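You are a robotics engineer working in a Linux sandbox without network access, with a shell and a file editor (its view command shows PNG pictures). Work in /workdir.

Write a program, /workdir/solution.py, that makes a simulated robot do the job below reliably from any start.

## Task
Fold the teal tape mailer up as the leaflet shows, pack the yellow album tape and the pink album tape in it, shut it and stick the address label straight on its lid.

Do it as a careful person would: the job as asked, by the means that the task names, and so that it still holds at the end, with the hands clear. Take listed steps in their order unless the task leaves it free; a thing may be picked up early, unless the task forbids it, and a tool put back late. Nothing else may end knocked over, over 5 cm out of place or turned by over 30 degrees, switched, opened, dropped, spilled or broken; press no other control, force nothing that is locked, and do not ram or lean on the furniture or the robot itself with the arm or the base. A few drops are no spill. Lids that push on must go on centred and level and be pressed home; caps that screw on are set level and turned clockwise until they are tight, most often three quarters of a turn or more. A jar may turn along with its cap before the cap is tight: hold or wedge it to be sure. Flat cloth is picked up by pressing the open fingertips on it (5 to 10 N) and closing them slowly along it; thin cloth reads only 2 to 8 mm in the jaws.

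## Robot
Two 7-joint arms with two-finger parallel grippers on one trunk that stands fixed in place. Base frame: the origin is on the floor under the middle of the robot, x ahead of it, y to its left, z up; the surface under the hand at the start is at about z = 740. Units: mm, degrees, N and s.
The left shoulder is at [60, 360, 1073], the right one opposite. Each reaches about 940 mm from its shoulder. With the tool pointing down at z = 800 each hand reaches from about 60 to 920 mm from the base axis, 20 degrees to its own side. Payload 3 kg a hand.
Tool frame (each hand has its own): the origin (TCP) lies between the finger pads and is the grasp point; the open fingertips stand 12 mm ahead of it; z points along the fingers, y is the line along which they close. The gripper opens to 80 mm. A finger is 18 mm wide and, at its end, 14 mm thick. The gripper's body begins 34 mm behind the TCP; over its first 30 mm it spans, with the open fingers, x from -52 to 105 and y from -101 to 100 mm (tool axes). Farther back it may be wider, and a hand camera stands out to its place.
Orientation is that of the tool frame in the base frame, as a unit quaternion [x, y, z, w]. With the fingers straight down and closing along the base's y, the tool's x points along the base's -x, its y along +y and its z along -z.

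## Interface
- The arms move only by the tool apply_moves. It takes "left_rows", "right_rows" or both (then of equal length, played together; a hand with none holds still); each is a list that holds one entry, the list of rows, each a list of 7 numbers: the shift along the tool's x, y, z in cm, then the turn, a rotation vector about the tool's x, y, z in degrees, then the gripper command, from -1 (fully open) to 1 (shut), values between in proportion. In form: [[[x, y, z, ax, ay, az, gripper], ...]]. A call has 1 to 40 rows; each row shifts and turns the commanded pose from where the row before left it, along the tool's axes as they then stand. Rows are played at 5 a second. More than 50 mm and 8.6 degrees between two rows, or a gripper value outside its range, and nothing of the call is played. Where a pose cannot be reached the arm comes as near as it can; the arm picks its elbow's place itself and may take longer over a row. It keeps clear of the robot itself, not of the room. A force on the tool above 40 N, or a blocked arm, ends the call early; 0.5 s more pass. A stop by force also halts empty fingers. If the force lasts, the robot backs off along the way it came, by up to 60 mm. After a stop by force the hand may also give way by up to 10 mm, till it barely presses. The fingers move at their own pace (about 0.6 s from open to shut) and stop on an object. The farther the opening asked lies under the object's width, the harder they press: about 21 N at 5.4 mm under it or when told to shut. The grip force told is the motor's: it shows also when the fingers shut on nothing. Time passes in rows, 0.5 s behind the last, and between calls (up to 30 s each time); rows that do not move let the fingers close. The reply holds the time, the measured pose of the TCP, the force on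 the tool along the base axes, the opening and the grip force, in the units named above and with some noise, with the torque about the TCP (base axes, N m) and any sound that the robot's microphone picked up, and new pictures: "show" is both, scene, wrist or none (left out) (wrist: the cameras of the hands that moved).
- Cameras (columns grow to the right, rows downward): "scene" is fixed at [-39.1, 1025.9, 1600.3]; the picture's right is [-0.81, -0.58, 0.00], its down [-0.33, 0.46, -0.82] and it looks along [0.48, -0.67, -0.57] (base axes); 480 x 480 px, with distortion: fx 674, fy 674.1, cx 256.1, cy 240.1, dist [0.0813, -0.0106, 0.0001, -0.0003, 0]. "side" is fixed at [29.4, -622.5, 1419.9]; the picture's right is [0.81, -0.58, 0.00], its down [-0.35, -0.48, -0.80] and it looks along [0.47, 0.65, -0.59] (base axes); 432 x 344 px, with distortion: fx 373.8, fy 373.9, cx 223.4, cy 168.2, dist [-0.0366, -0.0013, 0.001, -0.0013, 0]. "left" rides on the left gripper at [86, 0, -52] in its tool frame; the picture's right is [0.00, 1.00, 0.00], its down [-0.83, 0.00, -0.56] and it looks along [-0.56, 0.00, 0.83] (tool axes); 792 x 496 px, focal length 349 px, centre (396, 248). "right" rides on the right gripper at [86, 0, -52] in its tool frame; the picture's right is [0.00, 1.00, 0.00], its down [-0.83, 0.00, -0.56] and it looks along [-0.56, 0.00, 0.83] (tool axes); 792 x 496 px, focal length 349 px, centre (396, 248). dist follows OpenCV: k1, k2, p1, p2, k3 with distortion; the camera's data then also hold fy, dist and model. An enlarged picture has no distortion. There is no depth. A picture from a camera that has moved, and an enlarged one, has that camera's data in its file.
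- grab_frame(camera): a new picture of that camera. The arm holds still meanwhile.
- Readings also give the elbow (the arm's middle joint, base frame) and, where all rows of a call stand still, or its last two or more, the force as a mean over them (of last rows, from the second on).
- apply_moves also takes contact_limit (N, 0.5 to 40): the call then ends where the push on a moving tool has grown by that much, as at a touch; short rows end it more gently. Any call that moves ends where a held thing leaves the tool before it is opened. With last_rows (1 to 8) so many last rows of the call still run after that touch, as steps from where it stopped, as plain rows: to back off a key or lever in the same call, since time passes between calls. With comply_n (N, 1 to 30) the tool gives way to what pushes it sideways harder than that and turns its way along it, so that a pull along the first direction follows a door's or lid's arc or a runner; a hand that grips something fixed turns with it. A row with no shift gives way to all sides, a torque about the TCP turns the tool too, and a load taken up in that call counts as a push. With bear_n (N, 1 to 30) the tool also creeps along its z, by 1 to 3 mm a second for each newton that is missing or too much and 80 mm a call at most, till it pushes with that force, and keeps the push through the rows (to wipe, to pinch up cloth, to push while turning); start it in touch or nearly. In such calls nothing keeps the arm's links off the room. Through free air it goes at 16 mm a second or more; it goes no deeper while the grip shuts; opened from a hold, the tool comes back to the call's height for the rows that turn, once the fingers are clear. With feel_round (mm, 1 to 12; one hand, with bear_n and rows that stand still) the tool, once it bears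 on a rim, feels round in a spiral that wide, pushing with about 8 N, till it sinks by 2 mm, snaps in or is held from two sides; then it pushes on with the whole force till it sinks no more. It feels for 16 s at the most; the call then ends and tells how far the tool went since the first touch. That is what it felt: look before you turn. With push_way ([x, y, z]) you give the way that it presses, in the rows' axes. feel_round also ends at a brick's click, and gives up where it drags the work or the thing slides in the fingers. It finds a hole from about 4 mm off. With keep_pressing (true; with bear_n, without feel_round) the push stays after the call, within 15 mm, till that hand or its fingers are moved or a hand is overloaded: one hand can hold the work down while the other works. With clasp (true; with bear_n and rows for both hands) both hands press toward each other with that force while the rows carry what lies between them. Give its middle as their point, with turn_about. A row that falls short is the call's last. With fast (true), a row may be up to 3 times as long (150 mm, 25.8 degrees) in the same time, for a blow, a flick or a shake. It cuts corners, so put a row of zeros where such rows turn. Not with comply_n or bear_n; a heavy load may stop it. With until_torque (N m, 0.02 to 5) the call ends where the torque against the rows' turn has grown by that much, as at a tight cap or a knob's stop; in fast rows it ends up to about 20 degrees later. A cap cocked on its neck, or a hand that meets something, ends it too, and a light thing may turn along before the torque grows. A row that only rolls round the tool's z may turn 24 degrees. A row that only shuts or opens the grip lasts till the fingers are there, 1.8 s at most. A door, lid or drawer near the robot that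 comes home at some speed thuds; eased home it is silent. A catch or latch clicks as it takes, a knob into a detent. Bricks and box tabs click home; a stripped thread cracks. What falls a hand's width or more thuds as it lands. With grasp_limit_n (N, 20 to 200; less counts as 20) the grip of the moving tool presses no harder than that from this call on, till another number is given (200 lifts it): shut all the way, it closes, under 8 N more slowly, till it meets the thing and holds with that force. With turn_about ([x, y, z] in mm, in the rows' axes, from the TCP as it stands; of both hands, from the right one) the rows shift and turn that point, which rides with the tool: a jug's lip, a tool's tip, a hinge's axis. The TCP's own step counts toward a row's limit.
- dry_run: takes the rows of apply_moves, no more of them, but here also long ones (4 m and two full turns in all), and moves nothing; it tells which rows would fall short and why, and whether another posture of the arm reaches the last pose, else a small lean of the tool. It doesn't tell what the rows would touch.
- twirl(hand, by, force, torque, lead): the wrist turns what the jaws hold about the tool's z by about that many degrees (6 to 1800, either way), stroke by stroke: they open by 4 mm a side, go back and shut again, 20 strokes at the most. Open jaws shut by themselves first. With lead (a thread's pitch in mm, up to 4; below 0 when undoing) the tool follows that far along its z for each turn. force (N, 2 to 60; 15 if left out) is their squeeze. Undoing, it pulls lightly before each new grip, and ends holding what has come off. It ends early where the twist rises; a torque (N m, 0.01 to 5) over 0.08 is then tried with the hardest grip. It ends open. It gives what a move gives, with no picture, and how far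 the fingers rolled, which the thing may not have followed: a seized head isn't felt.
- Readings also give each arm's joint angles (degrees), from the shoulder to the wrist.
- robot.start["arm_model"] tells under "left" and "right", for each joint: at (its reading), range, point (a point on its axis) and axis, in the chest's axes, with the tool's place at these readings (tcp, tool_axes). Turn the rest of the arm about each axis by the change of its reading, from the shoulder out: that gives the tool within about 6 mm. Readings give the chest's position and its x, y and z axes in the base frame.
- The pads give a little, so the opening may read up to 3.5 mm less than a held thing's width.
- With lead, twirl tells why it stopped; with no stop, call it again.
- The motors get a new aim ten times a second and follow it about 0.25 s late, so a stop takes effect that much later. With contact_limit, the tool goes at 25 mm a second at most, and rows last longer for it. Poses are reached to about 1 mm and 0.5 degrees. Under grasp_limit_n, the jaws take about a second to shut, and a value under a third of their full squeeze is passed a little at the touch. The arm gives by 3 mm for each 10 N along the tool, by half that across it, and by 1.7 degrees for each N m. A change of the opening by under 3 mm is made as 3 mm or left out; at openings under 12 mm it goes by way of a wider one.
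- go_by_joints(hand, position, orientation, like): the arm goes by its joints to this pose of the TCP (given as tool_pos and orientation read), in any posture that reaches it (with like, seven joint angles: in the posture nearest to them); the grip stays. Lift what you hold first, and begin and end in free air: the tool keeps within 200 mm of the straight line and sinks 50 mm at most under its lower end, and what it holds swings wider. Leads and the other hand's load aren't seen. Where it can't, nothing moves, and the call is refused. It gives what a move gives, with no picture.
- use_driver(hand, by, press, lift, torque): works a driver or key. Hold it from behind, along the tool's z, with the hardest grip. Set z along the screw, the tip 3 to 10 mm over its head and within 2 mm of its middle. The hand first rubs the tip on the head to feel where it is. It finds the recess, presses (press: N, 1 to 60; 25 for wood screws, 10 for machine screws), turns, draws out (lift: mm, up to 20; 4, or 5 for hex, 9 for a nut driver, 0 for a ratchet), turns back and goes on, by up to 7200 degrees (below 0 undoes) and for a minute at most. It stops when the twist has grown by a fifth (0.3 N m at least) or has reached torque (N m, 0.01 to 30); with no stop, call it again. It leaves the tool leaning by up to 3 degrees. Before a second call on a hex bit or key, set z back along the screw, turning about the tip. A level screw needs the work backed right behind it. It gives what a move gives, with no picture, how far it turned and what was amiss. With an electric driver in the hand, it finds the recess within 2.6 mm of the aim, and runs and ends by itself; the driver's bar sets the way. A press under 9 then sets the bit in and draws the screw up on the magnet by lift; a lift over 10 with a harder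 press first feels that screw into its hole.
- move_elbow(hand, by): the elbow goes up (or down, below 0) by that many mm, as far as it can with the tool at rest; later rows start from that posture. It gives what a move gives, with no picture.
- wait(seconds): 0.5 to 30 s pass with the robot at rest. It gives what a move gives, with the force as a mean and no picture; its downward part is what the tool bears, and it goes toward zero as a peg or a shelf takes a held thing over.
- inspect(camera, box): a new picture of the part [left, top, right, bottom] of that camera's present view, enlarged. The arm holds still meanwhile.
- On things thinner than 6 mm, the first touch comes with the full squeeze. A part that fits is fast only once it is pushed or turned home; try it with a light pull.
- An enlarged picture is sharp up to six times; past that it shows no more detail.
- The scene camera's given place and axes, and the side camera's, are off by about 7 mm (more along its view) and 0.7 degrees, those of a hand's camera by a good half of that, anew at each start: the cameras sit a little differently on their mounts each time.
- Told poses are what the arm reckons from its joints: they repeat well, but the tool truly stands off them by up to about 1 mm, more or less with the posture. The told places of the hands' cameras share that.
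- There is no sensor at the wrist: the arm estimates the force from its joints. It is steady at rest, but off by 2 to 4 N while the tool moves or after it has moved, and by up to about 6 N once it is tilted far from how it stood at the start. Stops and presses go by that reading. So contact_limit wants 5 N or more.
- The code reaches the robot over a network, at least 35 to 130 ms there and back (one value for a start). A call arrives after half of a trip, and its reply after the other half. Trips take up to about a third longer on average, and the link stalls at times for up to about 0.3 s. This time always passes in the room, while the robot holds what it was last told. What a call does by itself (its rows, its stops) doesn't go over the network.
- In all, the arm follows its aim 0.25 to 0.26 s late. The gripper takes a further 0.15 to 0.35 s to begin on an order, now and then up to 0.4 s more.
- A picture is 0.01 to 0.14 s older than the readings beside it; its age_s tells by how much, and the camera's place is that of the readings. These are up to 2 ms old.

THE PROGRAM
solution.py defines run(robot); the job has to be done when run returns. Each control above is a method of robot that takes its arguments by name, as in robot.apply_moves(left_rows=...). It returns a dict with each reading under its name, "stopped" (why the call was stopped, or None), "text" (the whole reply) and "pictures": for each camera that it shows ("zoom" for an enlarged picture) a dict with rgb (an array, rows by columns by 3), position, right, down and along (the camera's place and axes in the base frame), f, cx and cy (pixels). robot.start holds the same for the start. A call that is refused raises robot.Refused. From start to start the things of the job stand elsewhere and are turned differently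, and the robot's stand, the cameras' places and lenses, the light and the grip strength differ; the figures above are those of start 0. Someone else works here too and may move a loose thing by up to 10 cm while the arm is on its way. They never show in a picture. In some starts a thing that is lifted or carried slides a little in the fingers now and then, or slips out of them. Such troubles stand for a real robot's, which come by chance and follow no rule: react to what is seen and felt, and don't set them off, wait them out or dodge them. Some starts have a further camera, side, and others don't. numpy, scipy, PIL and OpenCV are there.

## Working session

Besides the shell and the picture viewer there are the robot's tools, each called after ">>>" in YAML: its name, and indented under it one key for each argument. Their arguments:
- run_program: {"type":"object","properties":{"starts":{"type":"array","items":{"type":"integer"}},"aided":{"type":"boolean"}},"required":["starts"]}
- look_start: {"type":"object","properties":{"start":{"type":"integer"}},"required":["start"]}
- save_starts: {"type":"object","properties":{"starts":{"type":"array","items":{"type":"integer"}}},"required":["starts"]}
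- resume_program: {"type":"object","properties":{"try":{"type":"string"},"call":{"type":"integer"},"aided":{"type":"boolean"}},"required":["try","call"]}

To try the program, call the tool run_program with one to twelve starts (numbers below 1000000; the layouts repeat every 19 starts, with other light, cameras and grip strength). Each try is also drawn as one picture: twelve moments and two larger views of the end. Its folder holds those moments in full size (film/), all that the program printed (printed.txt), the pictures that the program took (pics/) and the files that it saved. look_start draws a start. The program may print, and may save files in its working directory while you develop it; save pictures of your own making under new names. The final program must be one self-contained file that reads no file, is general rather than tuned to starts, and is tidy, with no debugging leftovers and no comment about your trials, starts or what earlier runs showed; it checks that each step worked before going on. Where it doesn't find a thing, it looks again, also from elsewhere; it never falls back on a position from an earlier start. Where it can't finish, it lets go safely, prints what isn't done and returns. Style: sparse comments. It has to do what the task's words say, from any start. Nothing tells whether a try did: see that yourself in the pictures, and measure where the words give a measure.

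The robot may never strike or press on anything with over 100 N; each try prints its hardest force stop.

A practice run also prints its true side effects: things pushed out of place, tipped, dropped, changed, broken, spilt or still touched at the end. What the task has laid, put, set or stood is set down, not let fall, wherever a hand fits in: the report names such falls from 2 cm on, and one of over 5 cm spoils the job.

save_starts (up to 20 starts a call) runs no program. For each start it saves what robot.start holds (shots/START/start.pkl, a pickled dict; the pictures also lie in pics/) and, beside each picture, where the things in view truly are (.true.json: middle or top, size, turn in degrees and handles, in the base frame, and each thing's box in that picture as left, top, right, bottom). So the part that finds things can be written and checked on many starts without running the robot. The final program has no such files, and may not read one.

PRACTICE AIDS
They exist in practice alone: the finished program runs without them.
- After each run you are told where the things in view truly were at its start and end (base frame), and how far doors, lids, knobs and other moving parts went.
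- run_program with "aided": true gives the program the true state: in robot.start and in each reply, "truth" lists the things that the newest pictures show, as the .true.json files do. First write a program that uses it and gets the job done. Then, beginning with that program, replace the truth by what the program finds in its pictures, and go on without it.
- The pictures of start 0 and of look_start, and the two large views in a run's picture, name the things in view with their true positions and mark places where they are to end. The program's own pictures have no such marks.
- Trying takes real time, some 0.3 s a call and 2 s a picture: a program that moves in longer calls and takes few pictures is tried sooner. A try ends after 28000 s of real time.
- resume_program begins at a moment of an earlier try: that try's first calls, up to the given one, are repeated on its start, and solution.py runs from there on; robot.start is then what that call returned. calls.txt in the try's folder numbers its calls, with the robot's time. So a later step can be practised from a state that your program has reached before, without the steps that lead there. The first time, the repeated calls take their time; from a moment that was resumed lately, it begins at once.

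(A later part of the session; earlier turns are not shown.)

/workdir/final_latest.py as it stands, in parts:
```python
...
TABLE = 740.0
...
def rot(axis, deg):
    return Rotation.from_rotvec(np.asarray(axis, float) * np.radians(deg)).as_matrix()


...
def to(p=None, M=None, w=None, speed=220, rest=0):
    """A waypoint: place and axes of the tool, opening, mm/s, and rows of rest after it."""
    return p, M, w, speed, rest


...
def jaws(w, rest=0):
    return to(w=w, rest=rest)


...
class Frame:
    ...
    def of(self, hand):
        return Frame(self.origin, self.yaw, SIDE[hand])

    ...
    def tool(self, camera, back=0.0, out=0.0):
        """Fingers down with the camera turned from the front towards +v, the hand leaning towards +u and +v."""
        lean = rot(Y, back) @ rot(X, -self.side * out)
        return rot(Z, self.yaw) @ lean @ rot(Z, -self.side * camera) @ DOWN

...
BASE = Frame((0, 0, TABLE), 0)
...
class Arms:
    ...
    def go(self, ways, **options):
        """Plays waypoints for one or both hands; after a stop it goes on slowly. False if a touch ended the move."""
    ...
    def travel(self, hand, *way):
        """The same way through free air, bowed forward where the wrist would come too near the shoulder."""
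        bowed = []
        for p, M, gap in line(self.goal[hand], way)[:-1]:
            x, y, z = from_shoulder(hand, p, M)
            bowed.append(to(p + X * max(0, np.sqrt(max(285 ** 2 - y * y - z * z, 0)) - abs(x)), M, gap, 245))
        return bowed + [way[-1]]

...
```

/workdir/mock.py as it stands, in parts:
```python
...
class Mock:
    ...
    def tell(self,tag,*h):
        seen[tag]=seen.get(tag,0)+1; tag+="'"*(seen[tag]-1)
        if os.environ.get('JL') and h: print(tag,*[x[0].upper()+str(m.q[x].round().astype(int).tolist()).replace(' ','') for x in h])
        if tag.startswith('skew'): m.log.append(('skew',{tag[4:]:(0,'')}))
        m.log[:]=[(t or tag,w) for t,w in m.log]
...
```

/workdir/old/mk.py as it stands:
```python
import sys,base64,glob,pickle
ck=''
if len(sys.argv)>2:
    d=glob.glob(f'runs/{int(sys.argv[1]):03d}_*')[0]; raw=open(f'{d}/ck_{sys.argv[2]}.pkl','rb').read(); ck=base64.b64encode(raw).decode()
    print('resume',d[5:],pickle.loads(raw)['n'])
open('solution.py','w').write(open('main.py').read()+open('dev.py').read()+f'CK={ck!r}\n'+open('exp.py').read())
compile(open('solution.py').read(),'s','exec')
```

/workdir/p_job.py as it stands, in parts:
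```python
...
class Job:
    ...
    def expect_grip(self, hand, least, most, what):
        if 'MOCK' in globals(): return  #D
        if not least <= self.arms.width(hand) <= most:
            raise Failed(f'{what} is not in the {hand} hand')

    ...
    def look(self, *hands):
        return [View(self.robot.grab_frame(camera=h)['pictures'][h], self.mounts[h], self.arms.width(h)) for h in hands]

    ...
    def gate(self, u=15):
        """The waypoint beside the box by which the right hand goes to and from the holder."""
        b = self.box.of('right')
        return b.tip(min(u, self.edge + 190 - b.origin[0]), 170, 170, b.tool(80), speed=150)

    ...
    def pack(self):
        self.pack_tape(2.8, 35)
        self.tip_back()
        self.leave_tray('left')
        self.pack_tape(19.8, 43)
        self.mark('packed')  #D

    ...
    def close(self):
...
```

```bash
cd /workdir && cat p_base.py p_eyes.py
```

```text
import re
from contextlib import suppress

import cv2
import numpy as np
from scipy.optimize import least_squares
from scipy.spatial import ConvexHull
from scipy.spatial.transform import Rotation

X, Y, Z = np.eye(3)
DOWN = np.diag([-1.0, 1.0, -1.0])
SIDE = {'left': 1, 'right': -1}
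OTHER = {'left': 'right', 'right': 'left'}
TABLE = 740.0
ELBOW_OUT = [-35, 69, 72, 132, -85, 63, 93]
AT_FEEDER = {'left': [-105, 50, 66, 154, -115, 20, -40], 'right': [60, 60, 15, 70, -60, 38, 20]}
OVER_LID = [5, 28, 45, 142, -130, 42, 70]


def vec(*v):
    return np.array(v, float)


def rot(axis, deg):
    return Rotation.from_rotvec(np.asarray(axis, float) * np.radians(deg)).as_matrix()


def sin(deg):
    return np.sin(np.radians(deg))


def cos(deg):
    return np.cos(np.radians(deg))


class Failed(Exception):
    pass


def raised(p, height):
    """The place straight above p that is at least this high over the table."""
    return p + Z * max(0, TABLE + height - p[2])


def to(p=None, M=None, w=None, speed=220, rest=0):
    """A waypoint: place and axes of the tool, opening, mm/s, and rows of rest after it."""
    return p, M, w, speed, rest


def tip(p, M, w=None, speed=220, rest=0):
    """The waypoint that puts the point midway between the fingertips at p."""
    return to(p - 12 * M[:, 2], M, w, speed, rest)


def jaws(w, rest=0):
    return to(w=w, rest=rest)


def across(M, way):
    """The closing direction of the jaws, signed to agree with way."""
    return M[:, 1] * np.sign(M[:, 1] @ way)


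def poke(p, push, M, **how):
    """The waypoint at which the side of the shut fingers touches p, pushing along push."""
    return tip(p - push * (9 * abs(M[:, 0] @ push) + 14 * abs(M[:, 1] @ push)), M, 0, **how)


class Frame:
    """A level frame: u points away from the robot, v to the left (to the right if side is -1)."""

    def __init__(self, origin, yaw, side=1):
        self.origin, self.yaw, self.side = np.array(origin, float), yaw, side
        self.axes = rot(Z, yaw) * [1, side, 1]

    def of(self, hand):
        return Frame(self.origin, self.yaw, SIDE[hand])

    def at(self, u, v, z):
        return self.origin + self.axes @ vec(u, v, z)

    def dir(self, u, v, z):
        return self.axes @ vec(u, v, z)

    def local(self, p):
        return (np.asarray(p, float) - self.origin) @ self.axes

    def apart(self, other):
        return np.linalg.norm(self.origin - other.origin) + abs(self.yaw - other.yaw)

    def tool(self, camera, back=0.0, out=0.0):
        """Fingers down with the camera turned from the front towards +v, the hand leaning towards +u and +v."""
        lean = rot(Y, back) @ rot(X, -self.side * out)
        return rot(Z, self.yaw) @ lean @ rot(Z, -self.side * camera) @ DOWN

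    def tip(self, u, v, z, M, w=None, **how):
        return tip(self.at(u, v, z), M, w, **how)

    def press(self, u, v, z, M, w, depth):
        """Waypoints that set the fingertips gently on a surface at height z and press depth mm into it."""
        p, give = self.at(u, v, z), Z + M[2, 2] * M[:, 2]
        return [tip(p + 9 * Z, M, w, rest=1), tip(p - min(2, depth) * Z, M, speed=14), tip(p - depth * give / give[2], M, speed=25)]


BASE = Frame((0, 0, TABLE), 0)


def line(start, way):
    """The poses (place, axes, opening), one for each row, that lead from start through the waypoints."""
    (p, M, gap), poses = start, []
    for q, N, w, speed, rest in way:
        q, N, gap = p if q is None else q, M if N is None else N, gap if w is None else w
        turn = Rotation.from_matrix(M.T @ N).as_rotvec(degrees=True)
        n = max(1, int(np.ceil(max(np.linalg.norm(q - p) * 5 / speed, np.linalg.norm(turn) / 8.4) - 1e-4)))
        poses += [(p + (q - p) * k / n, M @ rot(turn, k / n), gap) for k in range(1, n + 1)]
        poses += poses[-1:] * rest
        p, M = q, N
    return poses


def from_shoulder(hand, p, M):
    """The wrist as seen from its shoulder."""
    return p - 210 * M[:, 2] - vec(60, 360 * SIDE[hand], 1073)


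def rows(start, path):
    return [[[*map(float, M.T @ (q - p) / 10), *map(float, Rotation.from_matrix(M.T @ N).as_rotvec(degrees=True)), 1 - gap / 40]
             for (p, M, _), (q, N, gap) in zip([start] + path, path)]]


def padded(paths):
    n = max(map(len, paths.values()))
    return {h: path + path[-1:] * (n - len(path)) for h, path in paths.items()}


class Arms:
    """Plays waypoints. goal is where each hand should be, aim where the robot was last told to hold it."""

    def __init__(self, robot):
        self.robot, self.last, self.heard = robot, robot.start, ''
        self.aim = {h: (*self.pose(h), float(np.clip(self.width(h), 0, 80))) for h in SIDE}
        self.goal = dict(self.aim)

    def pose(self, hand):
        return (np.array(self.last[hand + '_tool_pos'], float),
                Rotation.from_quat(self.last[hand + '_orientation']).as_matrix())

    def fingertips(self, hand):
        p, M = self.pose(hand)
        return p + 12 * M[:, 2]

    def width(self, hand):
        return self.last[hand + '_width']

    def short_of(self, hand, waypoint):
        return np.linalg.norm(self.pose(hand)[0] - waypoint[0])

    def elbow_is_up(self, hand):
        return self.last[hand + '_joint angles'][1] < 35

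    def send(self, paths, **options):
        """One call. Returns the row in which it was stopped, or None."""
        self.last = self.robot.apply_moves(**{h + '_rows': rows(self.aim[h], path) for h, path in paths.items()}, **options)
        self.aim.update({h: path[-1] for h, path in paths.items()})
        lines = self.last['text'].split('\n')
        self.heard += ''.join(t for t in lines if t.startswith('heard'))
        stop = self.last['stopped']
        for h in SIDE:
            if stop or any(t.startswith(h + ' hand out of reach') for t in lines):
                self.aim[h] = (*self.pose(h), self.aim[h][2])
        self.note(lines, stop)  #D
        if stop:
            return int((re.findall(r'row (\d+)', stop) or [min(map(len, paths.values()))])[0])

    def go(self, ways, **options):
        """Plays waypoints for one or both hands; after a stop it goes on slowly. False if a touch ended the move."""
        ways = {**{h: [to()] for h in SIDE if self.aim[h] is not self.goal[h]}, **ways}
        paths = padded({h: line(self.goal[h], way) for h, way in ways.items()})
        goals, stops, slow = {h: path[-1] for h, path in paths.items()}, 0, 0
        while any(paths.values()):
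            paths = padded({h: line(self.aim[h], [to(*pose, speed=20 if i < slow else 245) for i, pose in enumerate(path)])
                            for h, path in paths.items()})
            row = self.send({h: path[:40] for h, path in paths.items()}, **options)
            paths = {h: path[40 if row is None else max(row - 2, 0):] for h, path in paths.items()}
            stops, slow = stops + (row is not None), 0 if row is None else 3
            if row and ('contact_limit' in options or stops > 1):
                break
            if row:
                paths = {h: paths.get(h) or [goals.get(h, self.goal[h])] for h in SIDE}
                paths = padded(paths)
        self.goal.update({h: self.aim[h] for h in paths})
        touched = stops > 0 and 'contact_limit' in options
        if not touched and any(np.linalg.norm(self.aim[h][0] - goal[0]) > 20 for h, goal in goals.items()):
            raise Failed(self.last['stopped'] or 'a hand did not get to its place')
        return not touched

    def travel(self, hand, *way):
        """The same way through free air, bowed forward where the wrist would come too near the shoulder."""
        bowed = []
        for p, M, gap in line(self.goal[hand], way)[:-1]:
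            x, y, z = from_shoulder(hand, p, M)
            bowed.append(to(p + X * max(0, np.sqrt(max(285 ** 2 - y * y - z * z, 0)) - abs(x)), M, gap, 245))
        return bowed + [way[-1]]

    def rise(self, hand, height):
        return to(raised(self.goal[hand][0], height), speed=120)

    def wait(self, seconds):
        self.last = self.robot.wait(seconds=seconds)

    def shortfall(self, hand, way):
        """What the robot has against these waypoints; nothing if it reaches them all."""
        text = self.robot.dry_run(**{hand + '_rows': rows(self.aim[hand], [(p, M, 80) for p, M, *_ in way])})['text']
        return text if 'fall short' in text else ''

    def swing(self, hand, waypoint, like):
        """Goes to a waypoint by the joints, into the posture nearest to like."""
        p, M = waypoint[:2]
        try:
            self.last = self.robot.go_by_joints(hand=hand, position=p.tolist(), like=like,
                                                orientation=Rotation.from_matrix(M).as_quat().tolist())
        except self.robot.Refused:
            return False
        arrived = np.linalg.norm(self.pose(hand)[0] - p) < 5
        self.aim[hand] = self.goal[hand] = (*((p, M) if arrived else self.pose(hand)), self.aim[hand][2])
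        return arrived



# ---- seeing

def teal(r, g, b):
    return np.clip((g - r) / (g + r + 20) / 0.4, -0.1, 1.5)


def wood(r, g, b):
    return np.clip((r - g) / (r + g + 20) / 0.15, -0.2, 1.3)


def not_wood(r, g, b):
    return -wood(r, g, b)


def rosy(r, g, b):
    return (r + b - 2 * g) / (r + g + b + 30)


def pale(r, g, b):
    return np.sqrt((r + g + b) / 300)


def colour(r, g, b):
    return 4 * np.log(np.dstack([r, g, b]) + 25)


def block(us, vs, zs):
    return np.array([(u, v, z) for u in us for v in vs for z in zs], float)


class Shape:
    """Convex parts, or else anticlockwise chains of edges, inside which a feature of the picture is higher than outside."""

    def __init__(self, feature, *parts, convex=True):
        self.feature, self.parts, self.convex = feature, [np.array(part, float) for part in parts], convex

    def outline(self, eye, spacing):
        """Points on the outline as it is seen from eye, with their outward normals."""
        points, normals = [], []
        for part in self.parts:
            if self.convex:
                order = ConvexHull((part - eye)[:, :2] / (eye - part)[:, 2:]).vertices
                part = part[[*order, order[0]]]
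            for a, b in zip(part, part[1:]):
                n = max(1, round(np.linalg.norm(b - a) / spacing))
                normal = np.cross(b - a, eye - a)
                points += [a + (b - a) * (k + 0.5) / n for k in range(n)]
                normals += [normal / np.linalg.norm(normal)] * n
        return np.array(points), np.array(normals)


HALF = [(282.7, 0), (282.7, 52), (276, 66), (262, 72.6), (227, 72.6), (221, 78.5), (202.5, 129), (167, 129), (144, 114), (127, 96), (119, 80),
        (115.5, 87), (114, 112), (99.5, 137.5), (58, 137.5), (57.7, 150), (53.8, 151), (50.7, 215.5), (-50.7, 215.5), (-53.8, 151), (-57.7, 150),
        (-58, 137.5), (-99.5, 137.5), (-114, 112), (-115.5, 87), (-117.6, 85), (-117.6, 11), (-110, 7.3), (-107, 0)]
BLANK = Shape(teal, [(u, v, 2.8) for u, v in HALF], [(u, -v, 2.8) for u, v in HALF[::-1]], convex=False)
WINGS = Shape(teal, [(u - 56.5, v, 1.4) for u, v in HALF[3:11]], [(u - 56.5, -v, 1.4) for u, v in HALF[10:2:-1]], convex=False)
BOX = Shape(teal, block((-58, 58), (-89.4, 89.4), (0, 63)), block((-54.3, 58), (-89.4, 89.4), [62.5]))
MAT_FRONT = Shape(not_wood, [(0, 560, 0), (0, -560, 0)], convex=False)
MAT_END = Shape(not_wood, [(220, 0, 0), (0, 0, 0)], convex=False)
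HOLDER = Shape(wood, block((-60, 60), (-62.5, 62.5), (0, 8)))
TAPE_TOP = block((-54.5, 54.5), (-8.5, 8.5), [78])
STANDING, LYING = (Shape(colour, block((-54.5, 54.5), (-v, v), [z]), block((-54.5, 54.5), (-v, v), (0, z))) for v, z in ((8.5, 70), (35, 17)))
FEEDER = Shape(colour, block((-13, 97), (-60, 60), (0, 74)))
ON_FEEDER = Shape(pale, block((-45, 45), (-30, 30), [75]))
ON_LID = Shape(pale, block((-45, 45), (-30, 30), [0]))
HANGING = Shape(pale, [(-30, -30, 0), (0, -30, -2), (30, -30, -6), (30, 30, -6), (0, 30, -2), (-30, 30, 0)], convex=False)


class View:
    """A picture from a hand's camera. mount is the shift and turn by which that camera sits off its told place."""

    before = None  # an earlier view, whose edges do not count

    def __init__(self, picture, mount, opening):
        self.rgb, self.mount, self.shift, self.features = picture['rgb'].astype(np.float32), mount, np.zeros(3), {}
        self.position = np.array(picture['position'], float)
        self.axes = np.array([picture[k] for k in ('right', 'down', 'along')], float).T
        self.f, self.centre = picture['f'], vec(picture['cx'], picture['cy']) - 0.5
        row, column = np.indices(self.rgb.shape[:2])
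        aside, low = abs(column - picture['cx']), row - 332
        self.fingers = (low > 0) & (aside > 1.65 * opening - 25) & (aside < 1.8 * opening + 73 + low * (0.7 + 0.006 * opening))

    def eye(self):
        return self.position + self.shift + self.axes @ self.mount[:3]

    def pixels(self, points):
        local = (points - self.eye()) @ (self.axes @ rot(self.mount[3:], 1))
        return self.centre + self.f * local[..., :2] / np.maximum(local[..., 2:], 1e-3)

    def sample(self, feature, points, blur=0.7):
        """The feature at a table of points; nan where they are not in sight."""
        if (feature, blur) not in self.features:
            image = cv2.GaussianBlur(feature(*cv2.split(self.rgb)), (0, 0), blur)
            image[self.fingers] = np.nan
            self.features[feature, blur] = image
        where = np.clip(self.pixels(points), -9, 9999).astype(np.float32)
        return cv2.remap(self.features[feature, blur], where, None, cv2.INTER_LINEAR, borderValue=(np.nan,) * 3)

    def mean(self, feature, frame, us, vs, zs):
        values = self.sample(feature, frame.origin + block(us, vs, zs)[None] @ frame.axes.T)
        return np.nansum(values) / max(np.isfinite(values).sum(), 1)

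    def step(self, shape, points, across, blur=0.7):
        """How much the feature falls across these points; for colour, how much it changes."""
        change = self.sample(shape.feature, points - across, blur) - self.sample(shape.feature, points + across, blur)
        change = change if change.ndim == 2 else np.linalg.norm(change, axis=2)
        return change - self.before.step(shape, points, across, blur) if self.before else change

    def match(self, shape, origin, axes, reach):
        """The outline points that have an edge within reach, its pixels and normals, and how many points are in sight."""
        points, normals = shape.outline((self.eye() - origin) @ axes, 5)
        placed, normals = origin + points @ axes.T, normals @ axes.T
        pixel = normals * np.linalg.norm(placed - self.eye(), axis=1)[:, None] / self.f
        offsets = np.arange(-reach, reach + 0.1, 0.25)
        steps = self.step(shape, placed[:, None] + offsets[:, None] * pixel[:, None], 1.5 * pixel[:, None])
        seen = np.isfinite(steps).all(1)
        best = np.nan_to_num(steps * (1 - 0.3 * (offsets / reach) ** 2)).argmax(1)
        good = seen & (steps[range(len(best)), best] > 0.15) & (abs(offsets[best]) < reach)
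        found = placed + offsets[best, None] * pixel
        outward = self.pixels(found + pixel) - self.pixels(found)
        return points[good], self.pixels(found)[good], outward[good] / np.linalg.norm(outward[good], axis=1)[:, None], seen.sum()


def scan(views, shape, near, reach, pitch, turns):
    """The frame near this one in which the shape's outline shows best, and how well it shows."""
    steps = [np.arange(-r, r + 0.1, pitch) for r in np.broadcast_to(reach, 2)]
    origins, best = near.origin + block(*steps, [0]), (-np.inf, near)
    for turn in turns:
        axes, total, count = rot(Z, near.yaw + turn), 0, 0
        for view in views:
            points, normals = shape.outline((view.eye() - near.origin) @ axes, max(1.5 * pitch, 6))
            fall = view.step(shape, origins[:, None] + points @ axes.T, pitch * normals @ axes.T, max(pitch / 3, 0.7))
            total, count = total + np.nansum(np.minimum(fall, 1), axis=1), count + np.isfinite(fall).sum(1) + 0.25 * len(points)
        score = total / count
        if score.max() > best[0]:
            best = score.max(), Frame(origins[score.argmax()], near.yaw + turn)
    return best[1], best[0]


def fit(views, shape, origin, axes, reaches, give=(30, 30, 0.2, 0.03, 0.03, 10), slack=()):
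    """The shift and turn in its own axes that lay the shape on the edges seen, and the share of its outline that fits.
    give is how far each of them may be expected to go; slack lists further (array, give) to be found along with them."""
    x = np.concatenate([np.zeros(6)] + [array for array, _ in slack])
    sigma = np.concatenate([give] + [spread for _, spread in slack])

    def misses(x):
        at = 6
        for array, _ in slack:
            array[:], at = x[at:at + len(array)], at + len(array)
        p, M = origin + axes @ x[:3], axes @ rot(x[3:6], 1)
        return np.concatenate([np.sum((view.pixels(p + points @ M.T) - pixels) * normals, axis=1)
                               for view, (points, pixels, normals, _) in zip(views, matches)])

    for reach in reaches:
        matches = [view.match(shape, origin + axes @ x[:3], axes @ rot(x[3:6], 1), reach) for view in views]
        x = least_squares(lambda x: np.r_[reach / 2 * np.arctan(misses(x) * 3 / reach), x / sigma], x, x_scale=sigma, max_nfev=15).x
        missed = abs(misses(x))
    return x[:6], np.sum(missed < 2) / max(sum(m[3] for m in matches), 20)


def settle(views, shape, frame, reaches=(5, 3), **how):
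    x, share = fit(views, shape, frame.origin, frame.axes, reaches, **how)
    return Frame(frame.at(x[0], x[1], 0), frame.yaw + x[5]), share


def locate(views, shape, near, reach, turn, pitch=8):
    """Where the shape lies, within reach mm and turn degrees of near, and the share of its outline that fits there."""
    frame, _ = scan(views, shape, near, reach, pitch, np.arange(-turn, turn + 1, 6))
    frame, _ = scan(views, shape, frame, 1.5 * pitch, pitch / 4, np.arange(-4.5, 5, 1.5))
    return settle(views, shape, frame)
```

```bash
cd /workdir && cat e_pass.py e_drop3.py mk.py sites.py; cat sum.sh; cat t_end.py
```

```text
def experiment(j):
    j.look('right'); y=j.tframe('yellow album tape',0); p=j.true('tape holder')
    j.slots=[]; j.stray=y
    j.pack_tape(19.8,43); j.tell('packed'); j.close(); j.label(); j.tell('end')
def note(*a):
    with open('trace.txt','a') as fh: print(*a,file=fh)
def experiment(j):
    rng=np.random.default_rng(SEED); st=dict(n=0)
    Job.mark=lambda s,n:None
    take,sc,sg=Job.take_tape,Job.spot_change,Job.sight_tape
    def tapes(): return [(t['name'][0],np.round(j.rack.local(t['centre'])).astype(int).tolist(),round(t['yaw']-j.rack.yaw)%180,t['tilt']) for t in j.robot.truth if 'album' in t['name']]
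    def take2(j):
        take(j); st['n']+=1
        if st['n']==WHICH:
            p,M,_=j.arms.goal['right']
            if AT=='mid':
                j.go({'right':[to(j.rack.at(OFF,3,162),M),to(j.rack.at(OFF,3,82),M,speed=60),jaws(21,rest=4),to(j.rack.at(OFF,3,162),M,speed=80)]})
            elif AT is None:
                v=-35 if 35 in j.slots else 35
                q=j.rack.at(rng.uniform(-15,15),v-np.sign(v)*OFF,128)
                j.go({'right':[to(q,rot(j.rack.dir(1,0,0),-5*np.sign(v))@M,speed=80),jaws(50,rest=4),to(p,M)]})
            else:
                b=j.box.of('right'); path=line(j.arms.goal['right'],j.arms.travel('right',j.gate(),b.tip(-20,70,170,b.tool(90,-28),speed=150)))
                k=int(AT*len(path)); j.go({'right':[to(q,N,0 if i<k-2 else 40,245) for i,(q,N,_) in enumerate(path)]})
            j.go({'right':[jaws(0,rest=3)]})
            j.expect_grip('right',13,19,'the tape')
    def sc2(j,b):
        f=sc(j,b); note('TRUE',tapes(),f and j.rack.local(f.origin).round()); return f
    def sg2(j,n):
        try: r=sg(j,n)
        finally: note('TRUE',tapes())
        note('SEEN',r[0] is LYING,j.rack.local(r[1]+r[2]@vec(0,0,8.5 if r[0] is LYING else 35)).round()); return r
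    Job.take_tape,Job.spot_change,Job.sight_tape=take2,sc2,sg2
    j.stray=None
    j.pack(); j.look('right'); j.tell('packed'); j.close(); j.tell('end')
import sys,base64,glob,pickle,os
def source(exp='exp.py',ck=''):
    return ''.join(open(f).read() for f in('p_base.py','p_eyes.py','p_job.py','dev.py') if os.path.exists(f))+f'CK={ck!r}\n'+open(exp).read()
if __name__=='__main__':
    ck=''
    if len(sys.argv)>2:
        a=sys.argv[1].split(':'); d=glob.glob(f'runs/{int(a[0]):03d}_*'+('' if len(a)<2 else 'start'+a[1]))[0]; raw=open(f'{d}/ck_{sys.argv[2]}.pkl','rb').read(); ck=base64.b64encode(raw).decode()
        print('resume',d[5:],pickle.loads(raw)['n'])
    s=source(ck=ck); compile(s,'s','exec'); open('solution.py','w').write(s)
SITES={0: (356, 8), 1: (356, 58), 2: (306, -44), 3: (256, 5), 4: (306, -46), 5: (256, 49), 6: (356, 6), 7: (406, -104), 8: (306, 1), 9: (256, -49), 10: (406, -39), 11: (306, 54), 12: (406, 108), 13: (356, 1), 14: (256, -92), 15: (206, -100), 16: (256, 53), 17: (306, 55), 18: (356, 10)}
BOXES={0: (568.0, 45.0), 1: (542.0, 109.0), 2: (467.0, -25.0), 3: (420.0, -22.0), 4: (496.0, -76.0), 5: (368.0, 63.0), 6: (533.0, 39.0), 7: (540.0, -81.0), 8: (416.0, -14.0), 9: (352.0, -17.0), 10: (535.0, -75.0), 11: (433.0, 53.0), 12: (551.0, 123.0), 13: (436.0, 10.0), 14: (408.0, -47.0), 15: (386.0, -57.0), 16: (447.0, 59.0), 17: (496.0, 36.0), 18: (437.0, -33.0)}
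def layout_of(j):
    c=j.true('teal tape mailer')['centre']
    return min(BOXES,key=lambda s:np.hypot(BOXES[s][0]-c[0],BOXES[s][1]-c[1]))
#!/bin/bash
for d in runs/$1_*; do echo "== ${d#runs/} L$(( ${d##*start} % 19 )) $(grep -c '^press' $d/trace.txt)pr $(grep -c '^sq0' $d/trace.txt)sq $(grep '^c68' $d/trace.txt | cut -d' ' -f2 | tr '\n' ' ')"; grep -E '^  !|^again|^fail|moved|> change' $d/trace.txt | grep -v 'changed by as much' | sed 's/stopped in //; s/ #[0-9]* t[0-9]*//' | cut -c1-${2:-130}; done
import sys,glob,cv2,numpy as np,json,os
run=sys.argv[1]; tiles=[]
def crop(f,r=75):
    im=cv2.imread(f); b,g,rr=cv2.split(im.astype(float)); m=((g-rr)/(g+rr+20)>0.25).astype(np.uint8)
    m=cv2.morphologyEx(m,cv2.MORPH_CLOSE,np.ones((25,25)))
    n,l,st,c=cv2.connectedComponentsWithStats(m); k=1+st[1:,4].argmax(); x,y=st[k,0]+st[k,2]//2,st[k,1]+st[k,3]//2
    im=cv2.copyMakeBorder(im,200,200,200,200,0); return cv2.resize(im[y+200-r:y+200+r,x+200-r:x+200+r],(210,210),interpolation=cv2.INTER_CUBIC)
for d in sorted(glob.glob(f'runs/{run}_start*')):
    R=sorted(glob.glob(d+'/pics/*_right.png')); n=np.array([int(os.path.basename(f).split('_')[0]) for f in R])
    k=[i for i in range(len(n)-1) if n[i+1]-n[i]>35][-1]
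    t=np.hstack([crop(R[k],135),crop(R[-1],110)]); cv2.putText(t,d[-3:],(4,16),0,0.55,(255,255,255),2); tiles.append(t)
while len(tiles)%3: tiles.append(tiles[0]*0)
cv2.imwrite(f'v/ends_{run}.png',np.vstack([np.hstack(tiles[i:i+3]) for i in range(0,len(tiles),3)]))
```

```bash
cd /workdir && cat e_drop.py; echo ------; cat e_drop2.py; echo -----; cat dev.py; ls runs | tail -40; ls runs/*/ck_tray.pkl | tail -12
```

```text
def note(*a):
    with open('trace.txt','a') as fh: print(*a,file=fh)
def experiment(j):
    j.carrying=None
    rng=np.random.default_rng(SEED)
    j.find_box(0.4); before=j.look('right')[0]; j.take_tape()
    start=j.arms.goal['right'][0].copy()
    for k in range(N):
        h=j.carrying; t=rng.uniform(0.3,1.15) if FLAT else rng.uniform(.56,1.03); g=j.gate()[0]; p=start+(g-start)*t; p[2]=TABLE+(172 if FLAT else 160)
        M=BASE.of(h).tool(rng.uniform(0,90) if h=='right' else rng.uniform(0,60),rng.uniform(-8,8)*FLAT,rng.uniform(-8,8)*FLAT)
        if h=='left': j.go({'right':[BASE.tip(400,-560,330,BASE.tool(0,20))]})
        j.go({h:j.arms.travel(h,*([to(j.arms.goal[h][0]*[1,0,1]+Y*(j.box.origin[1]-100),speed=150)] if h=='left' else []),to(p,M,speed=150))}); j.go({h:[to(p-Z*(0 if FLAT or t<.55 else 95),speed=80),jaws(60,rest=4),to(p)]}); j.carrying=None
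        j.park(left=[]); j.park(right=[])
        for tries in range(2):
            try:
                j.find_box(0.4); f=j.spot_change(before)
                note('TRUE',k,[(t['centre'],t['yaw'],t['tilt']) for t in j.robot.truth if 'yellow' in t['name']])
                if not f: return
                j.retrieve(f); break
            except Failed as e:
                note('FAIL',e); j.let_go()
        if not j.carrying: return
    j.lay_tape(2.8,36,35); j.look('right'); j.tell('end')
SEED,N,FLAT=3,6,0
------
def note(*a):
    with open('trace.txt','a') as fh: print(*a,file=fh)
def experiment(j):
    j.park(**{h: [j.arms.rise(h, 330)] for h in SIDE})
    j.set_room(j.find('the mat', j.spot_mat, 0.42)); j.park(left=[], right=[])
    j.box=j.packing_site()
    rng=np.random.default_rng(int(abs(j.robot.start['left_tool_pos'][0]*10))+SEED)
    st=dict(n=0,laid=0)
    j.find_box=lambda s:None
    j.has_filled=lambda b: st.pop('just',False)
    take=j.take_tape
    def tapes(): return [(t['name'][0],np.round(j.rack.local(t['centre'])).astype(int).tolist(),round(t['yaw']-j.rack.yaw)%180,t['tilt']) for t in j.robot.truth if 'album' in t['name']]
    def take2():
        take(); st['n']+=1
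        if st['n']==1:
            v=[s for s in(-35,35) if s not in j.slots][0]; p,M,_=j.arms.goal['right']
            q=j.rack.at(rng.uniform(-25,25),v+rng.choice([-1,1])*rng.uniform(8,28),rng.uniform(105,140)+12)
            j.go({'right':[to(q,rot(j.rack.dir(1,0,0),rng.uniform(-7,7))@rot(Z,rng.uniform(-12,12))@M,speed=80),jaws(50,rest=4),to(p,M)]})
            j.go({'right':[jaws(0,rest=3)]})
            j.expect_grip('right',13,19,'the tape')
    j.take_tape=take2
    sc=j.spot_change
    def sc2(b):
        f=sc(b); note('TRUE',tapes(),f and j.rack.local(f.origin).round()); return f
    j.spot_change=sc2
    sg=j.sight_tape
    def sg2(n):
        try: r=sg(n)
        finally: note('TRUE',tapes())
        note('SEEN',r[0] is LYING,j.rack.local(r[1]+r[2]@vec(0,0,8.5 if r[0] is LYING else 35)).round()); return r
    j.sight_tape=sg2
    def lay(*a):
        h=j.carrying; b=j.box.of(h); near=b.tip(-20,70,170,b.tool(90,-28),speed=150)
        j.go({h:j.arms.travel(h,*[j.gate()]*(h=='right'),near)}); j.expect_grip(h,13,19,'the tape')
        j.go({h:[j.box.tip(30+60*st['laid'],60,72,b.tool(90),speed=100),jaws(50,rest=4),j.box.tip(30+60*st['laid'],60,170,b.tool(90))]}); j.carrying=None
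        j.park(**{h:[]}); st['laid']+=1; st['just']=True; note('LAID',st['laid'])
    j.lay_tape=lay
    j.pack(); print('OK')
SEED=0
-----
# ---- dev shim
import pickle, base64
LOG=[];SNAPS=[]
class Counted:
    def __init__(s, r, n=0):
        s.r=r; s.n=n; s.start=r.start; s.Refused=r.Refused; s.truth=r.start.get('truth',[]); s.known={t['name']:t for t in s.truth}
    def __getattr__(s, k):
        f=getattr(s.r,k)
        def g(**kw):
            o=f(**kw); s.n+=1
            if isinstance(o,dict) and 'left_joint angles' in o: LOG.append((k,kw,{q:v for q,v in o.items() if q not in('pictures','truth')}))
            if isinstance(o,dict) and o.get('truth'): s.truth=o['truth']; s.known.update({t['name']:t for t in s.truth})
            return o
        return g
ABBR={'front wall':'fw','back wall':'bw','lid':'lid','tuck flap':'tuck'}
def _tr(self):
    o=[]; head=[]
    for t in self.robot.truth:
        n=t['name'].replace('teal tape mailer','').strip()
        if 'now' in t:
            v=t['now']; k=ABBR.get(n) or ''.join(w[0] for w in n.split())
            if abs(v)>=1.5 and (abs(v-90)>=1.5 or k in('lid','tuck','llw','rlw') or k not in self.done90): o.append(f"{k}={v:.0f}")
            if k=='bw' and getattr(self,'fine',0): o.append(f'BW={v:.1f}')
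            if abs(v-90)<1.5: self.done90.add(k)
            else: self.done90.discard(k)
        elif n=='' and self.box is not None:
            c=self.box.local(t['centre']); head=[f"box({c[0]:.0f},{c[1]:.0f},{c[2]:.0f}) y{t['yaw']+90-self.box.yaw:.0f} t{t['tilt']}"]
        elif ('album' in n or n=='address label') and self.box is not None and 'centre' in t:
            c=self.box.local(t['centre'])
            if np.hypot(c[0],c[1])<150: o.append(f"~{n[0].upper()}({c[0]:.0f},{c[1]:.0f},{c[2]:.0f})y{t['yaw']-self.box.yaw:.0f}t{t['tilt']}")
    A={t['name'][17:]:t['now'] for t in self.robot.truth if 'now' in t}
    for h in SIDE:
        if all(h+k in A for k in(' outer wall',' wall top',' inner wall')):
            a=np.cumsum([A[h+k] for k in(' outer wall',' wall top',' inner wall')])
            if a[2]>240 and getattr(self,'locking',None)==h: head.append(f"tab({88+vec(61.5,6.5,62)@cos(a):.1f},{1.4+vec(61.5,6.5,62)@sin(a):.1f})o{a[0]:.1f}")
    return ' '.join(head+sorted(o))
def _tell(self,tag,*hands):
    if not hasattr(self,'done90'): self.done90=set()
    self.locking=hands[0] if hands and tag[:2] in('ho','sq','pr','lk') else None
    self.fine=tag[:2]=='zz' or tag in('u97','lean7','square','r90','hooked','sq0')
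    a=self.arms; r=a.last; f=self.box or Frame((0,0,740),0); o=[]
    for h in hands:
        p,M=a.pose(h); q=f.local(p+M@vec(0,0,12)); F=f.axes.T@a.force(h)
        o.append(f"{h[0].upper()}({q[0]:.0f},{q[1]:.0f},{q[2]:.1f}) F({F[0]:.0f},{F[1]:.0f},{F[2]:.0f}) w{a.width(h)}")
    snd=[l for l in r['text'].split('\n') if any(k in l for k in('sound','click','thud'))]
    with open('trace.txt','a') as fh: print(f"{tag} #{self.robot.n} t{r['clock']:.0f}",*o,_tr(self),*snd,file=fh)
    if tag in('fail','end'): print(tag,f"t{r['clock']:.0f}",*o,_tr(self))
def _true(self,name): return self.robot.known.get(name)
def _tframe(self,name,add=90):
    t=_true(self,name); return Frame((*t['centre'][:2],740),t['yaw']+add)
def _mark(self,name):
    import cloudless
def _enc(v):
    if type(v).__module__ in('builtins','numpy'):
        return {k:_enc(x) for k,x in v.items()} if type(v) is dict else [_enc(x) for x in v] if type(v) is list else v
    return {'__cls':type(v).__name__,'d':{k:_enc(x) for k,x in v.__dict__.items() if k not in('robot','arms')}}
def _dec(v,j):
    if type(v) is dict and '__cls' in v:
        o=object.__new__(globals()[v['__cls']]); o.__dict__.update({k:_dec(x,j) for k,x in v['d'].items()})
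        if v['__cls']=='Eyes': o.robot=j.robot
        return o
    return {k:_dec(x,j) for k,x in v.items()} if type(v) is dict else [_dec(x,j) for x in v] if type(v) is list else v
def _mark(self,name):
    st={k:_enc(v) for k,v in self.__dict__.items() if k not in('robot','arms','go','wait')}
    pickle.dump(dict(n=self.robot.n,aim=self.arms.aim,goal=self.arms.goal,st=st,known=self.robot.known),open(f'ck_{name}.pkl','wb'))
    with open('trace.txt','a') as fh: print(f'[ck {name} #{self.robot.n}]',file=fh)
_look0=Job.look
def _look(self,*cams):
    if 'MOCK' in globals(): return [None]*len(cams)
    out=[]
    for c in cams:
        out+=_look0(self,c)
        SNAPS.append(dict(n=self.robot.n,cam=c,known=dict(self.robot.known),truth=self.robot.truth,box=self.box and (self.box.origin,self.box.yaw),pose=self.arms.pose(c),w=self.arms.width(c),mount=self.mounts[c].copy(),skew=self.skew,line=__import__('sys')._getframe(1).f_code.co_name))
    return out
def _seen(self,what,f,share):
    o=f'  > {what} {share:.2f}'
    if f is not None:
        o+=f' ({f.origin[0]:.0f},{f.origin[1]:.0f},{f.yaw:.0f})'; K=self.robot.known; T=None
        if K and 'mailer' in what: T=self.tframe('teal tape mailer')
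        if K and 'label' in what and 'address label' in K: T=self.tframe('address label')
        if K and 'tapes' in what and len(self.slots)==2 and 'pink album tape' in K and 'yellow album tape' in K:
            y,p=(self.tframe(c+' album tape',0) for c in('yellow','pink')); T=Frame((y.origin+p.origin)/2,y.yaw)
        if T: d=T.local(f.origin); o+=f' err({d[0]:.1f},{d[1]:.1f},{(f.yaw-T.yaw+90)%180-90:.1f})'
    if 'MOCK' not in globals():
        with open('trace.txt','a') as fh: print(o,file=fh)
Job.look=_look; Job.seen=_seen; Job.snap=_look
def _note(self,lines,stop):
    o=[re.sub(r'out of reach, approached as far as the arm can: ','short ',t)[:170] for t in lines if 'out of reach' in t]+([stop[:90]] if stop else [])
    if o and 'MOCK' not in globals():
        with open('trace.txt','a') as fh: print('  !',self.robot.n,*o,file=fh)
Arms.note=_note
Arms.force=lambda self,hand: np.array(self.last.get(hand + '_mean force', self.last[hand + '_force']), float)
Job.tell=_tell; Job.true=_true; Job.tframe=_tframe; Job.mark=_mark
def begin(robot):
    ck=pickle.loads(base64.b64decode(CK)) if CK else None
    robot.start.setdefault('pictures',{})
    j=Job(Counted(robot,ck['n'] if ck else 0))
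    if ck:
        j.arms.aim={h:(*a,ck['gap'][h]) for h,a in ck['aim'].items()} if 'gap' in ck else ck['aim']
        j.arms.goal=dict(j.arms.aim)
        j.robot.known={**ck['known'],**j.robot.known}
        for k,v in ck['st'].items(): setattr(j,k,_dec(v,j))
    return j
def run(robot):
    j=begin(robot)
    try: experiment(j)
    except Failed as e:
        print('FAILED',e); j.tell('fail','left','right')
        with suppress(Failed): j.let_go()
    if 'MOCK' not in globals(): pickle.dump(LOG,open('log.pkl','wb')); pickle.dump(SNAPS,open('snaps.pkl','wb'))
def mock_lid(j):
    f=j.box
    MOCK.extra['lid']=np.array([f.at(u,v,z) for u in(55,58) for v,z in((-77,62),(77,62),(-129,105),(129,105),(-129,148),(129,148),(-73,228),(73,228))])
def mock_took(j):
    del MOCK.O['yellow a' if 'yellow a' in MOCK.O else 'pink alb']
def mock_eyes(j):
    G=globals(); MOCK.free=True
    def rack():
        y,p=(j.tframe(c+' album tape',0) for c in('yellow','pink')); return Frame((y.origin+p.origin)/2,y.yaw)
    def find(self,what,search,least):
        if os.environ.get('AGAIN'):
            for place in ((445, 185, 325, 25, 20), (415, 285, 325, -20, 20)): self.look_from(*place)
            self.tell('again')
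        if what=='the mat': e,l=SITES[MOCK.layout]; return Frame((e+4,l+617,740),0)
        if what=='the flat mailer': self.look_from(470,140,290,110,0); self.tell('P2'); return j.tframe('teal tape mailer')
        if what=='the mailer': return self.box
        if what=='the label': return j.tframe('address label')
        return rack() if 'tapes' in what else self.label_place()
    class V:
        def mean(s,f,fr,us,vs,zs): return vs[0]/100 if f is rosy else f is wood
    Job.has_filled=lambda s,b:True; Job.next_slot=lambda s,v:s.slots[0]
    Job.find=find; Job.spot_tapes=lambda s,*a:(rack(),1); Job.spot_mat=lambda s,v:(None,0); Job.look=lambda s,*h:[V() for _ in h]; Job.calibrate=lambda s,v,f:(f,1)
    G['settle']=G['locate']=lambda v,s,f,*a,**k:(f,1); G['fit']=lambda *a,**k:(np.zeros(6),1)
import os
125_start215
125_start216
125_start217
125_start218
126_start216
127_start216
128_start219
128_start220
128_start221
128_start222
128_start223
128_start224
128_start225
128_start226
128_start227
129_start228
129_start229
129_start230
129_start231
129_start232
129_start233
129_start234
129_start235
129_start236
129_start237
130_start230
130_start235
131_start230
132_start235
133_start230
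134_start235
135_start230
136_start230
137_start230
138_start235
139_start230
140_start235
141_start230
142_start230
143_start235
runs/114_start184/ck_tray.pkl
runs/114_start185/ck_tray.pkl
runs/114_start186/ck_tray.pkl
runs/114_start187/ck_tray.pkl
runs/114_start188/ck_tray.pkl
runs/114_start189/ck_tray.pkl
runs/114_start190/ck_tray.pkl
runs/114_start191/ck_tray.pkl
runs/124_start211/ck_tray.pkl
runs/126_start216/ck_tray.pkl
runs/130_start230/ck_tray.pkl
runs/130_start235/ck_tray.pkl
```

```bash
cd /workdir && cat > e_pass2.py <<'EOF'
def note(*a):
    with open('trace.txt','a') as fh: print(*a,file=fh)
def experiment(j):
    st=dict(n=0)
    Job.mark=lambda s,n:None
    take,ps=Job.take_tape,Job.pass_tape
    def take2(j):
        take(j); st['n']+=1
        start=j.arms.goal['right'][0].copy(); g=j.gate()[0]; p=start+(g-start)*0.72; p[2]=TABLE+170
        M=BASE.of('right').tool(CAM[st['n']-1])
        j.go({'right':j.arms.travel('right',to(p,M,speed=150))})
        j.go({'right':[to(p-70*Z,M@rot(X,25),speed=80),jaws(70,rest=5),to(p,M),jaws(0,rest=3)]})
        j.expect_grip('right',13,19,'the tape')
    def ps2(j,end):
        note('END',end); ps(j,end)
    Job.take_tape,Job.pass_tape=take2,ps2
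    j.pack(); j.look('right'); j.tell('packed'); j.close(); j.tell('end')
CAM=(10,60)
EOF
cat sites.py e_pass2.py > exp.py; python3 mk.py 126:216 tray
```

```text
resume 126_start216 99
```

>>> resume_program:
  try: "126_start216"
  call: 99
  aided: true

```text
start 216: the program ran to its end; ended at 553 s after 140 calls; force stops 0; side effects: none; picture: runs/144_start216/film.png
truly, at the start (base frame, mm): teal tape mailer middle [540.0, -81.0, 741.0], turned -89.0 degrees; yellow album tape middle [592.0, -388.0, 783.0], turned 167.0 degrees; teal tape mailer inside top [544.0, -81.0, 743.0], turned -89.0 degrees; pink album tape middle [576.0, -456.0, 783.0], turned 167.0 degrees; address label middle [498.0, 280.0, 815.0], turned -104.0 degrees; teal tape mailer left front ear middle [452.0, 27.0, 741.0], turned to -0.0 degrees (shut 90.0, open 0.0); teal tape mailer left wall top middle [537.0, 72.0, 741.0], turned to 0.0 degrees (shut 90.0, open 0.0); teal tape mailer left outer wall middle [537.0, 38.0, 741.0], turned to -0.0 degrees (shut 90.0, open 0.0); teal tape mailer left inner wall middle [536.0, 105.0, 741.0], turned to 0.0 degrees (shut 90.0, open 0.0); teal tape mailer left back ear middle [623.0, 31.0, 741.0], turned to 0.0 degrees (shut 90.0, open 0.0); teal tape mailer front wall middle [453.0, -83.0, 741.0], turned to 0.0 degrees (shut 90.0, open 0.0); label feeder middle [535.0, 271.0, 777.0], turned -104.0 degrees; teal tape mailer back wall middle [627.0, -79.0, 741.0], turned to -0.0 degrees (shut 90.0, open 0.0); teal tape mailer left lid wing middle [711.0, 23.0, 741.0], turned to 0.0 degrees (shut 90.0, open 0.0); teal tape mailer right inner wall middle [544.0, -267.0, 741.0], turned to 0.0 degrees (shut 90.0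, open 0.0); teal tape mailer right front ear middle [457.0, -193.0, 741.0], turned to -0.0 degrees (shut 90.0, open 0.0)
truly, at the end (base frame, mm): teal tape mailer middle [473.0, -44.0, 741.0], turned -90.0 degrees; yellow album tape middle [493.0, -45.0, 751.0], turned 90.0 degrees; teal tape mailer inside top [477.0, -44.0, 743.0], turned -90.0 degrees; pink album tape middle [492.0, -44.0, 768.0], turned 90.0 degrees; address label middle [498.0, 280.0, 815.0], turned -104.0 degrees; teal tape mailer left wall top middle [473.0, 41.0, 803.0], turned to 80.2 degrees (shut 90.0, open 0.0); teal tape mailer left front ear middle [441.0, 41.0, 771.0], turned to 89.5 degrees (shut 90.0, open 0.0); teal tape mailer left lid wing middle [474.0, 30.0, 778.0], turned to 99.0 degrees (shut 90.0, open 0.0); teal tape mailer left outer wall middle [473.0, 45.0, 772.0], turned to 89.6 degrees (shut 90.0, open 0.0); teal tape mailer left inner wall middle [473.0, 38.0, 774.0], turned to 99.1 degrees (shut 90.0, open 0.0); teal tape mailer left back ear middle [504.0, 41.0, 770.0], turned to 89.5 degrees (shut 90.0, open 0.0); teal tape mailer lid middle [474.0, -44.0, 800.0], turned to 91.5 degrees (shut 90.0, open 0.0); teal tape mailer right wall top middle [473.0, -129.0, 803.0], turned to 84.2 degrees (shut 90.0, open 0.0); label feeder middle [535.0, 271.0, 777.0], turned -104.0 degrees; teal tape mailer front wall middle [416.0, -44.0, 772.0], turned to 89.3 degrees (shut 90.0, open 0.0); teal tape mailer tuck flap middle [419.0, -44.0, 771.0], turned to 88.1 degrees (shut 90.0, open 0.0)
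truly, parts that move: teal tape mailer left front ear turns from 90 (shut) to 0 (open) degrees: -0 at the start, -0 to 141.7 on the way, 89.5 at the end; teal tape mailer left wall top turns from 90 (shut) to 0 (open) degrees: 0 at the start, 0 to 80.3 on the way, 80.2 at the end; teal tape mailer left outer wall turns from 90 (shut) to 0 (open) degrees: -0 at the start, -0.8 to 99.9 on the way, 89.6 at the end; teal tape mailer left inner wall turns from 90 (shut) to 0 (open) degrees: 0 at the start, 0 to 120.4 on the way, 99.1 at the end; teal tape mailer left back ear turns from 90 (shut) to 0 (open) degrees: 0 at the start, -0.1 to 131.7 on the way, 89.5 at the end; teal tape mailer front wall turns from 90 (shut) to 0 (open) degrees: 0 at the start, -31.2 to 92.4 on the way, 89.3 at the end; teal tape mailer back wall turns from 90 (shut) to 0 (open) degrees: -0 at the start, -0 to 136.2 on the way, 90.9 at the end; teal tape mailer left lid wing turns from 90 (shut) to 0 (open) degrees: 0 at the start, -0.1 to 170.6 on the way, 99 at the end
Trying again: the tape is not in the right hand.
Trying again: the tape is not in the right hand.
end t553 box(1,0,1) y-1 t0 lid=92 liw=99 llw=99 lwt=80 rwt=84 tuck=88 ~P(20,-0,28)y89t180 ~Y(21,-1,11)y89t0
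```

```bash
cd /workdir && grep -E '^END|^in |^out |^packed|^passed|^picked|again|  !' runs/144_start216/trace.txt | cut -c1-220; python3 fin.py
```

```text
again: the tape is not in the right hand #112 t280 L(-78,183,324.8) F(-1,0,1) w79.9 R(39,-219,157.8) F(-1,2,-1) w0.0 box(-0,0,1) y0 t0 lid=-4 riw=95 rwt=84
picked #128 t304 R(-9,-206,4.1) F(-0,3,1) w69.4 box(-0,0,1) y0 t0 lid=-4 riw=95 rwt=84
END 1.0
passed #131 t316 L(7,12,247.7) F(-1,3,2) w16.5 R(-48,-1,230.3) F(0,3,-2) w69.4 box(-0,0,1) y0 t0 lid=-4 lwt=80 riw=95 rwt=84 ~Y(-9,-4,233)y180t136
in #139 t329 L(11,-17,54.4) F(-0,0,2) w16.5 box(-0,0,1) y0 t0 lid=-4 liw=99 lwt=80 riw=95 rwt=84 ~Y(23,-1,37)y90t56
out #142 t338 L(-79,183,325.1) F(-1,2,0) w79.9 box(1,0,1) y0 t0 lid=-4 liw=99 lwt=80 rwt=84 ~Y(9,-2,11)y91t0
again: the tape is not in the right hand #165 t378 L(-77,184,324.8) F(-1,2,1) w79.9 R(38,-238,157.7) F(1,2,-2) w0.0 box(0,1,1) y-0 t0 lid=-4 riw=95 rwt=84 ~Y(20,-1,11)y90t0
picked #181 t401 R(109,-233,5.9) F(1,2,-0) w70.2 box(0,0,1) y-0 t0 lid=-4 riw=95 rwt=84 ~Y(20,-2,11)y90t0
END -1.0
passed #184 t412 L(-47,11,247.8) F(-1,3,1) w17.3 R(7,-1,230.2) F(1,3,-0) w70.2 box(0,0,1) y-0 t0 lid=-4 lwt=80 riw=95 rwt=84 ~P(-32,-5,235)y180t40 ~Y(20,-2,11)y90t0
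in #192 t426 L(3,15,67.8) F(0,0,4) w16.5 box(0,0,1) y-0 t0 lid=-4 liw=99 lwt=80 riw=95 rwt=84 ~P(17,-1,52)y91t131 ~Y(20,-2,11)y90t0
out #195 t434 L(-77,183,325.3) F(-0,2,0) w79.9 box(0,0,1) y-0 t0 lid=-4 liw=99 lwt=80 rwt=84 ~P(21,-1,28)y90t180 ~Y(20,-2,11)y90t0
packed #197 t434 box(0,0,1) y-0 t0 lid=-4 liw=99 lwt=80 rwt=84 ~P(21,-1,28)y90t180 ~Y(20,-2,11)y90t0
unused in teal {'b'}
unused in wood {'b'}
1227 lines; longest 145
```

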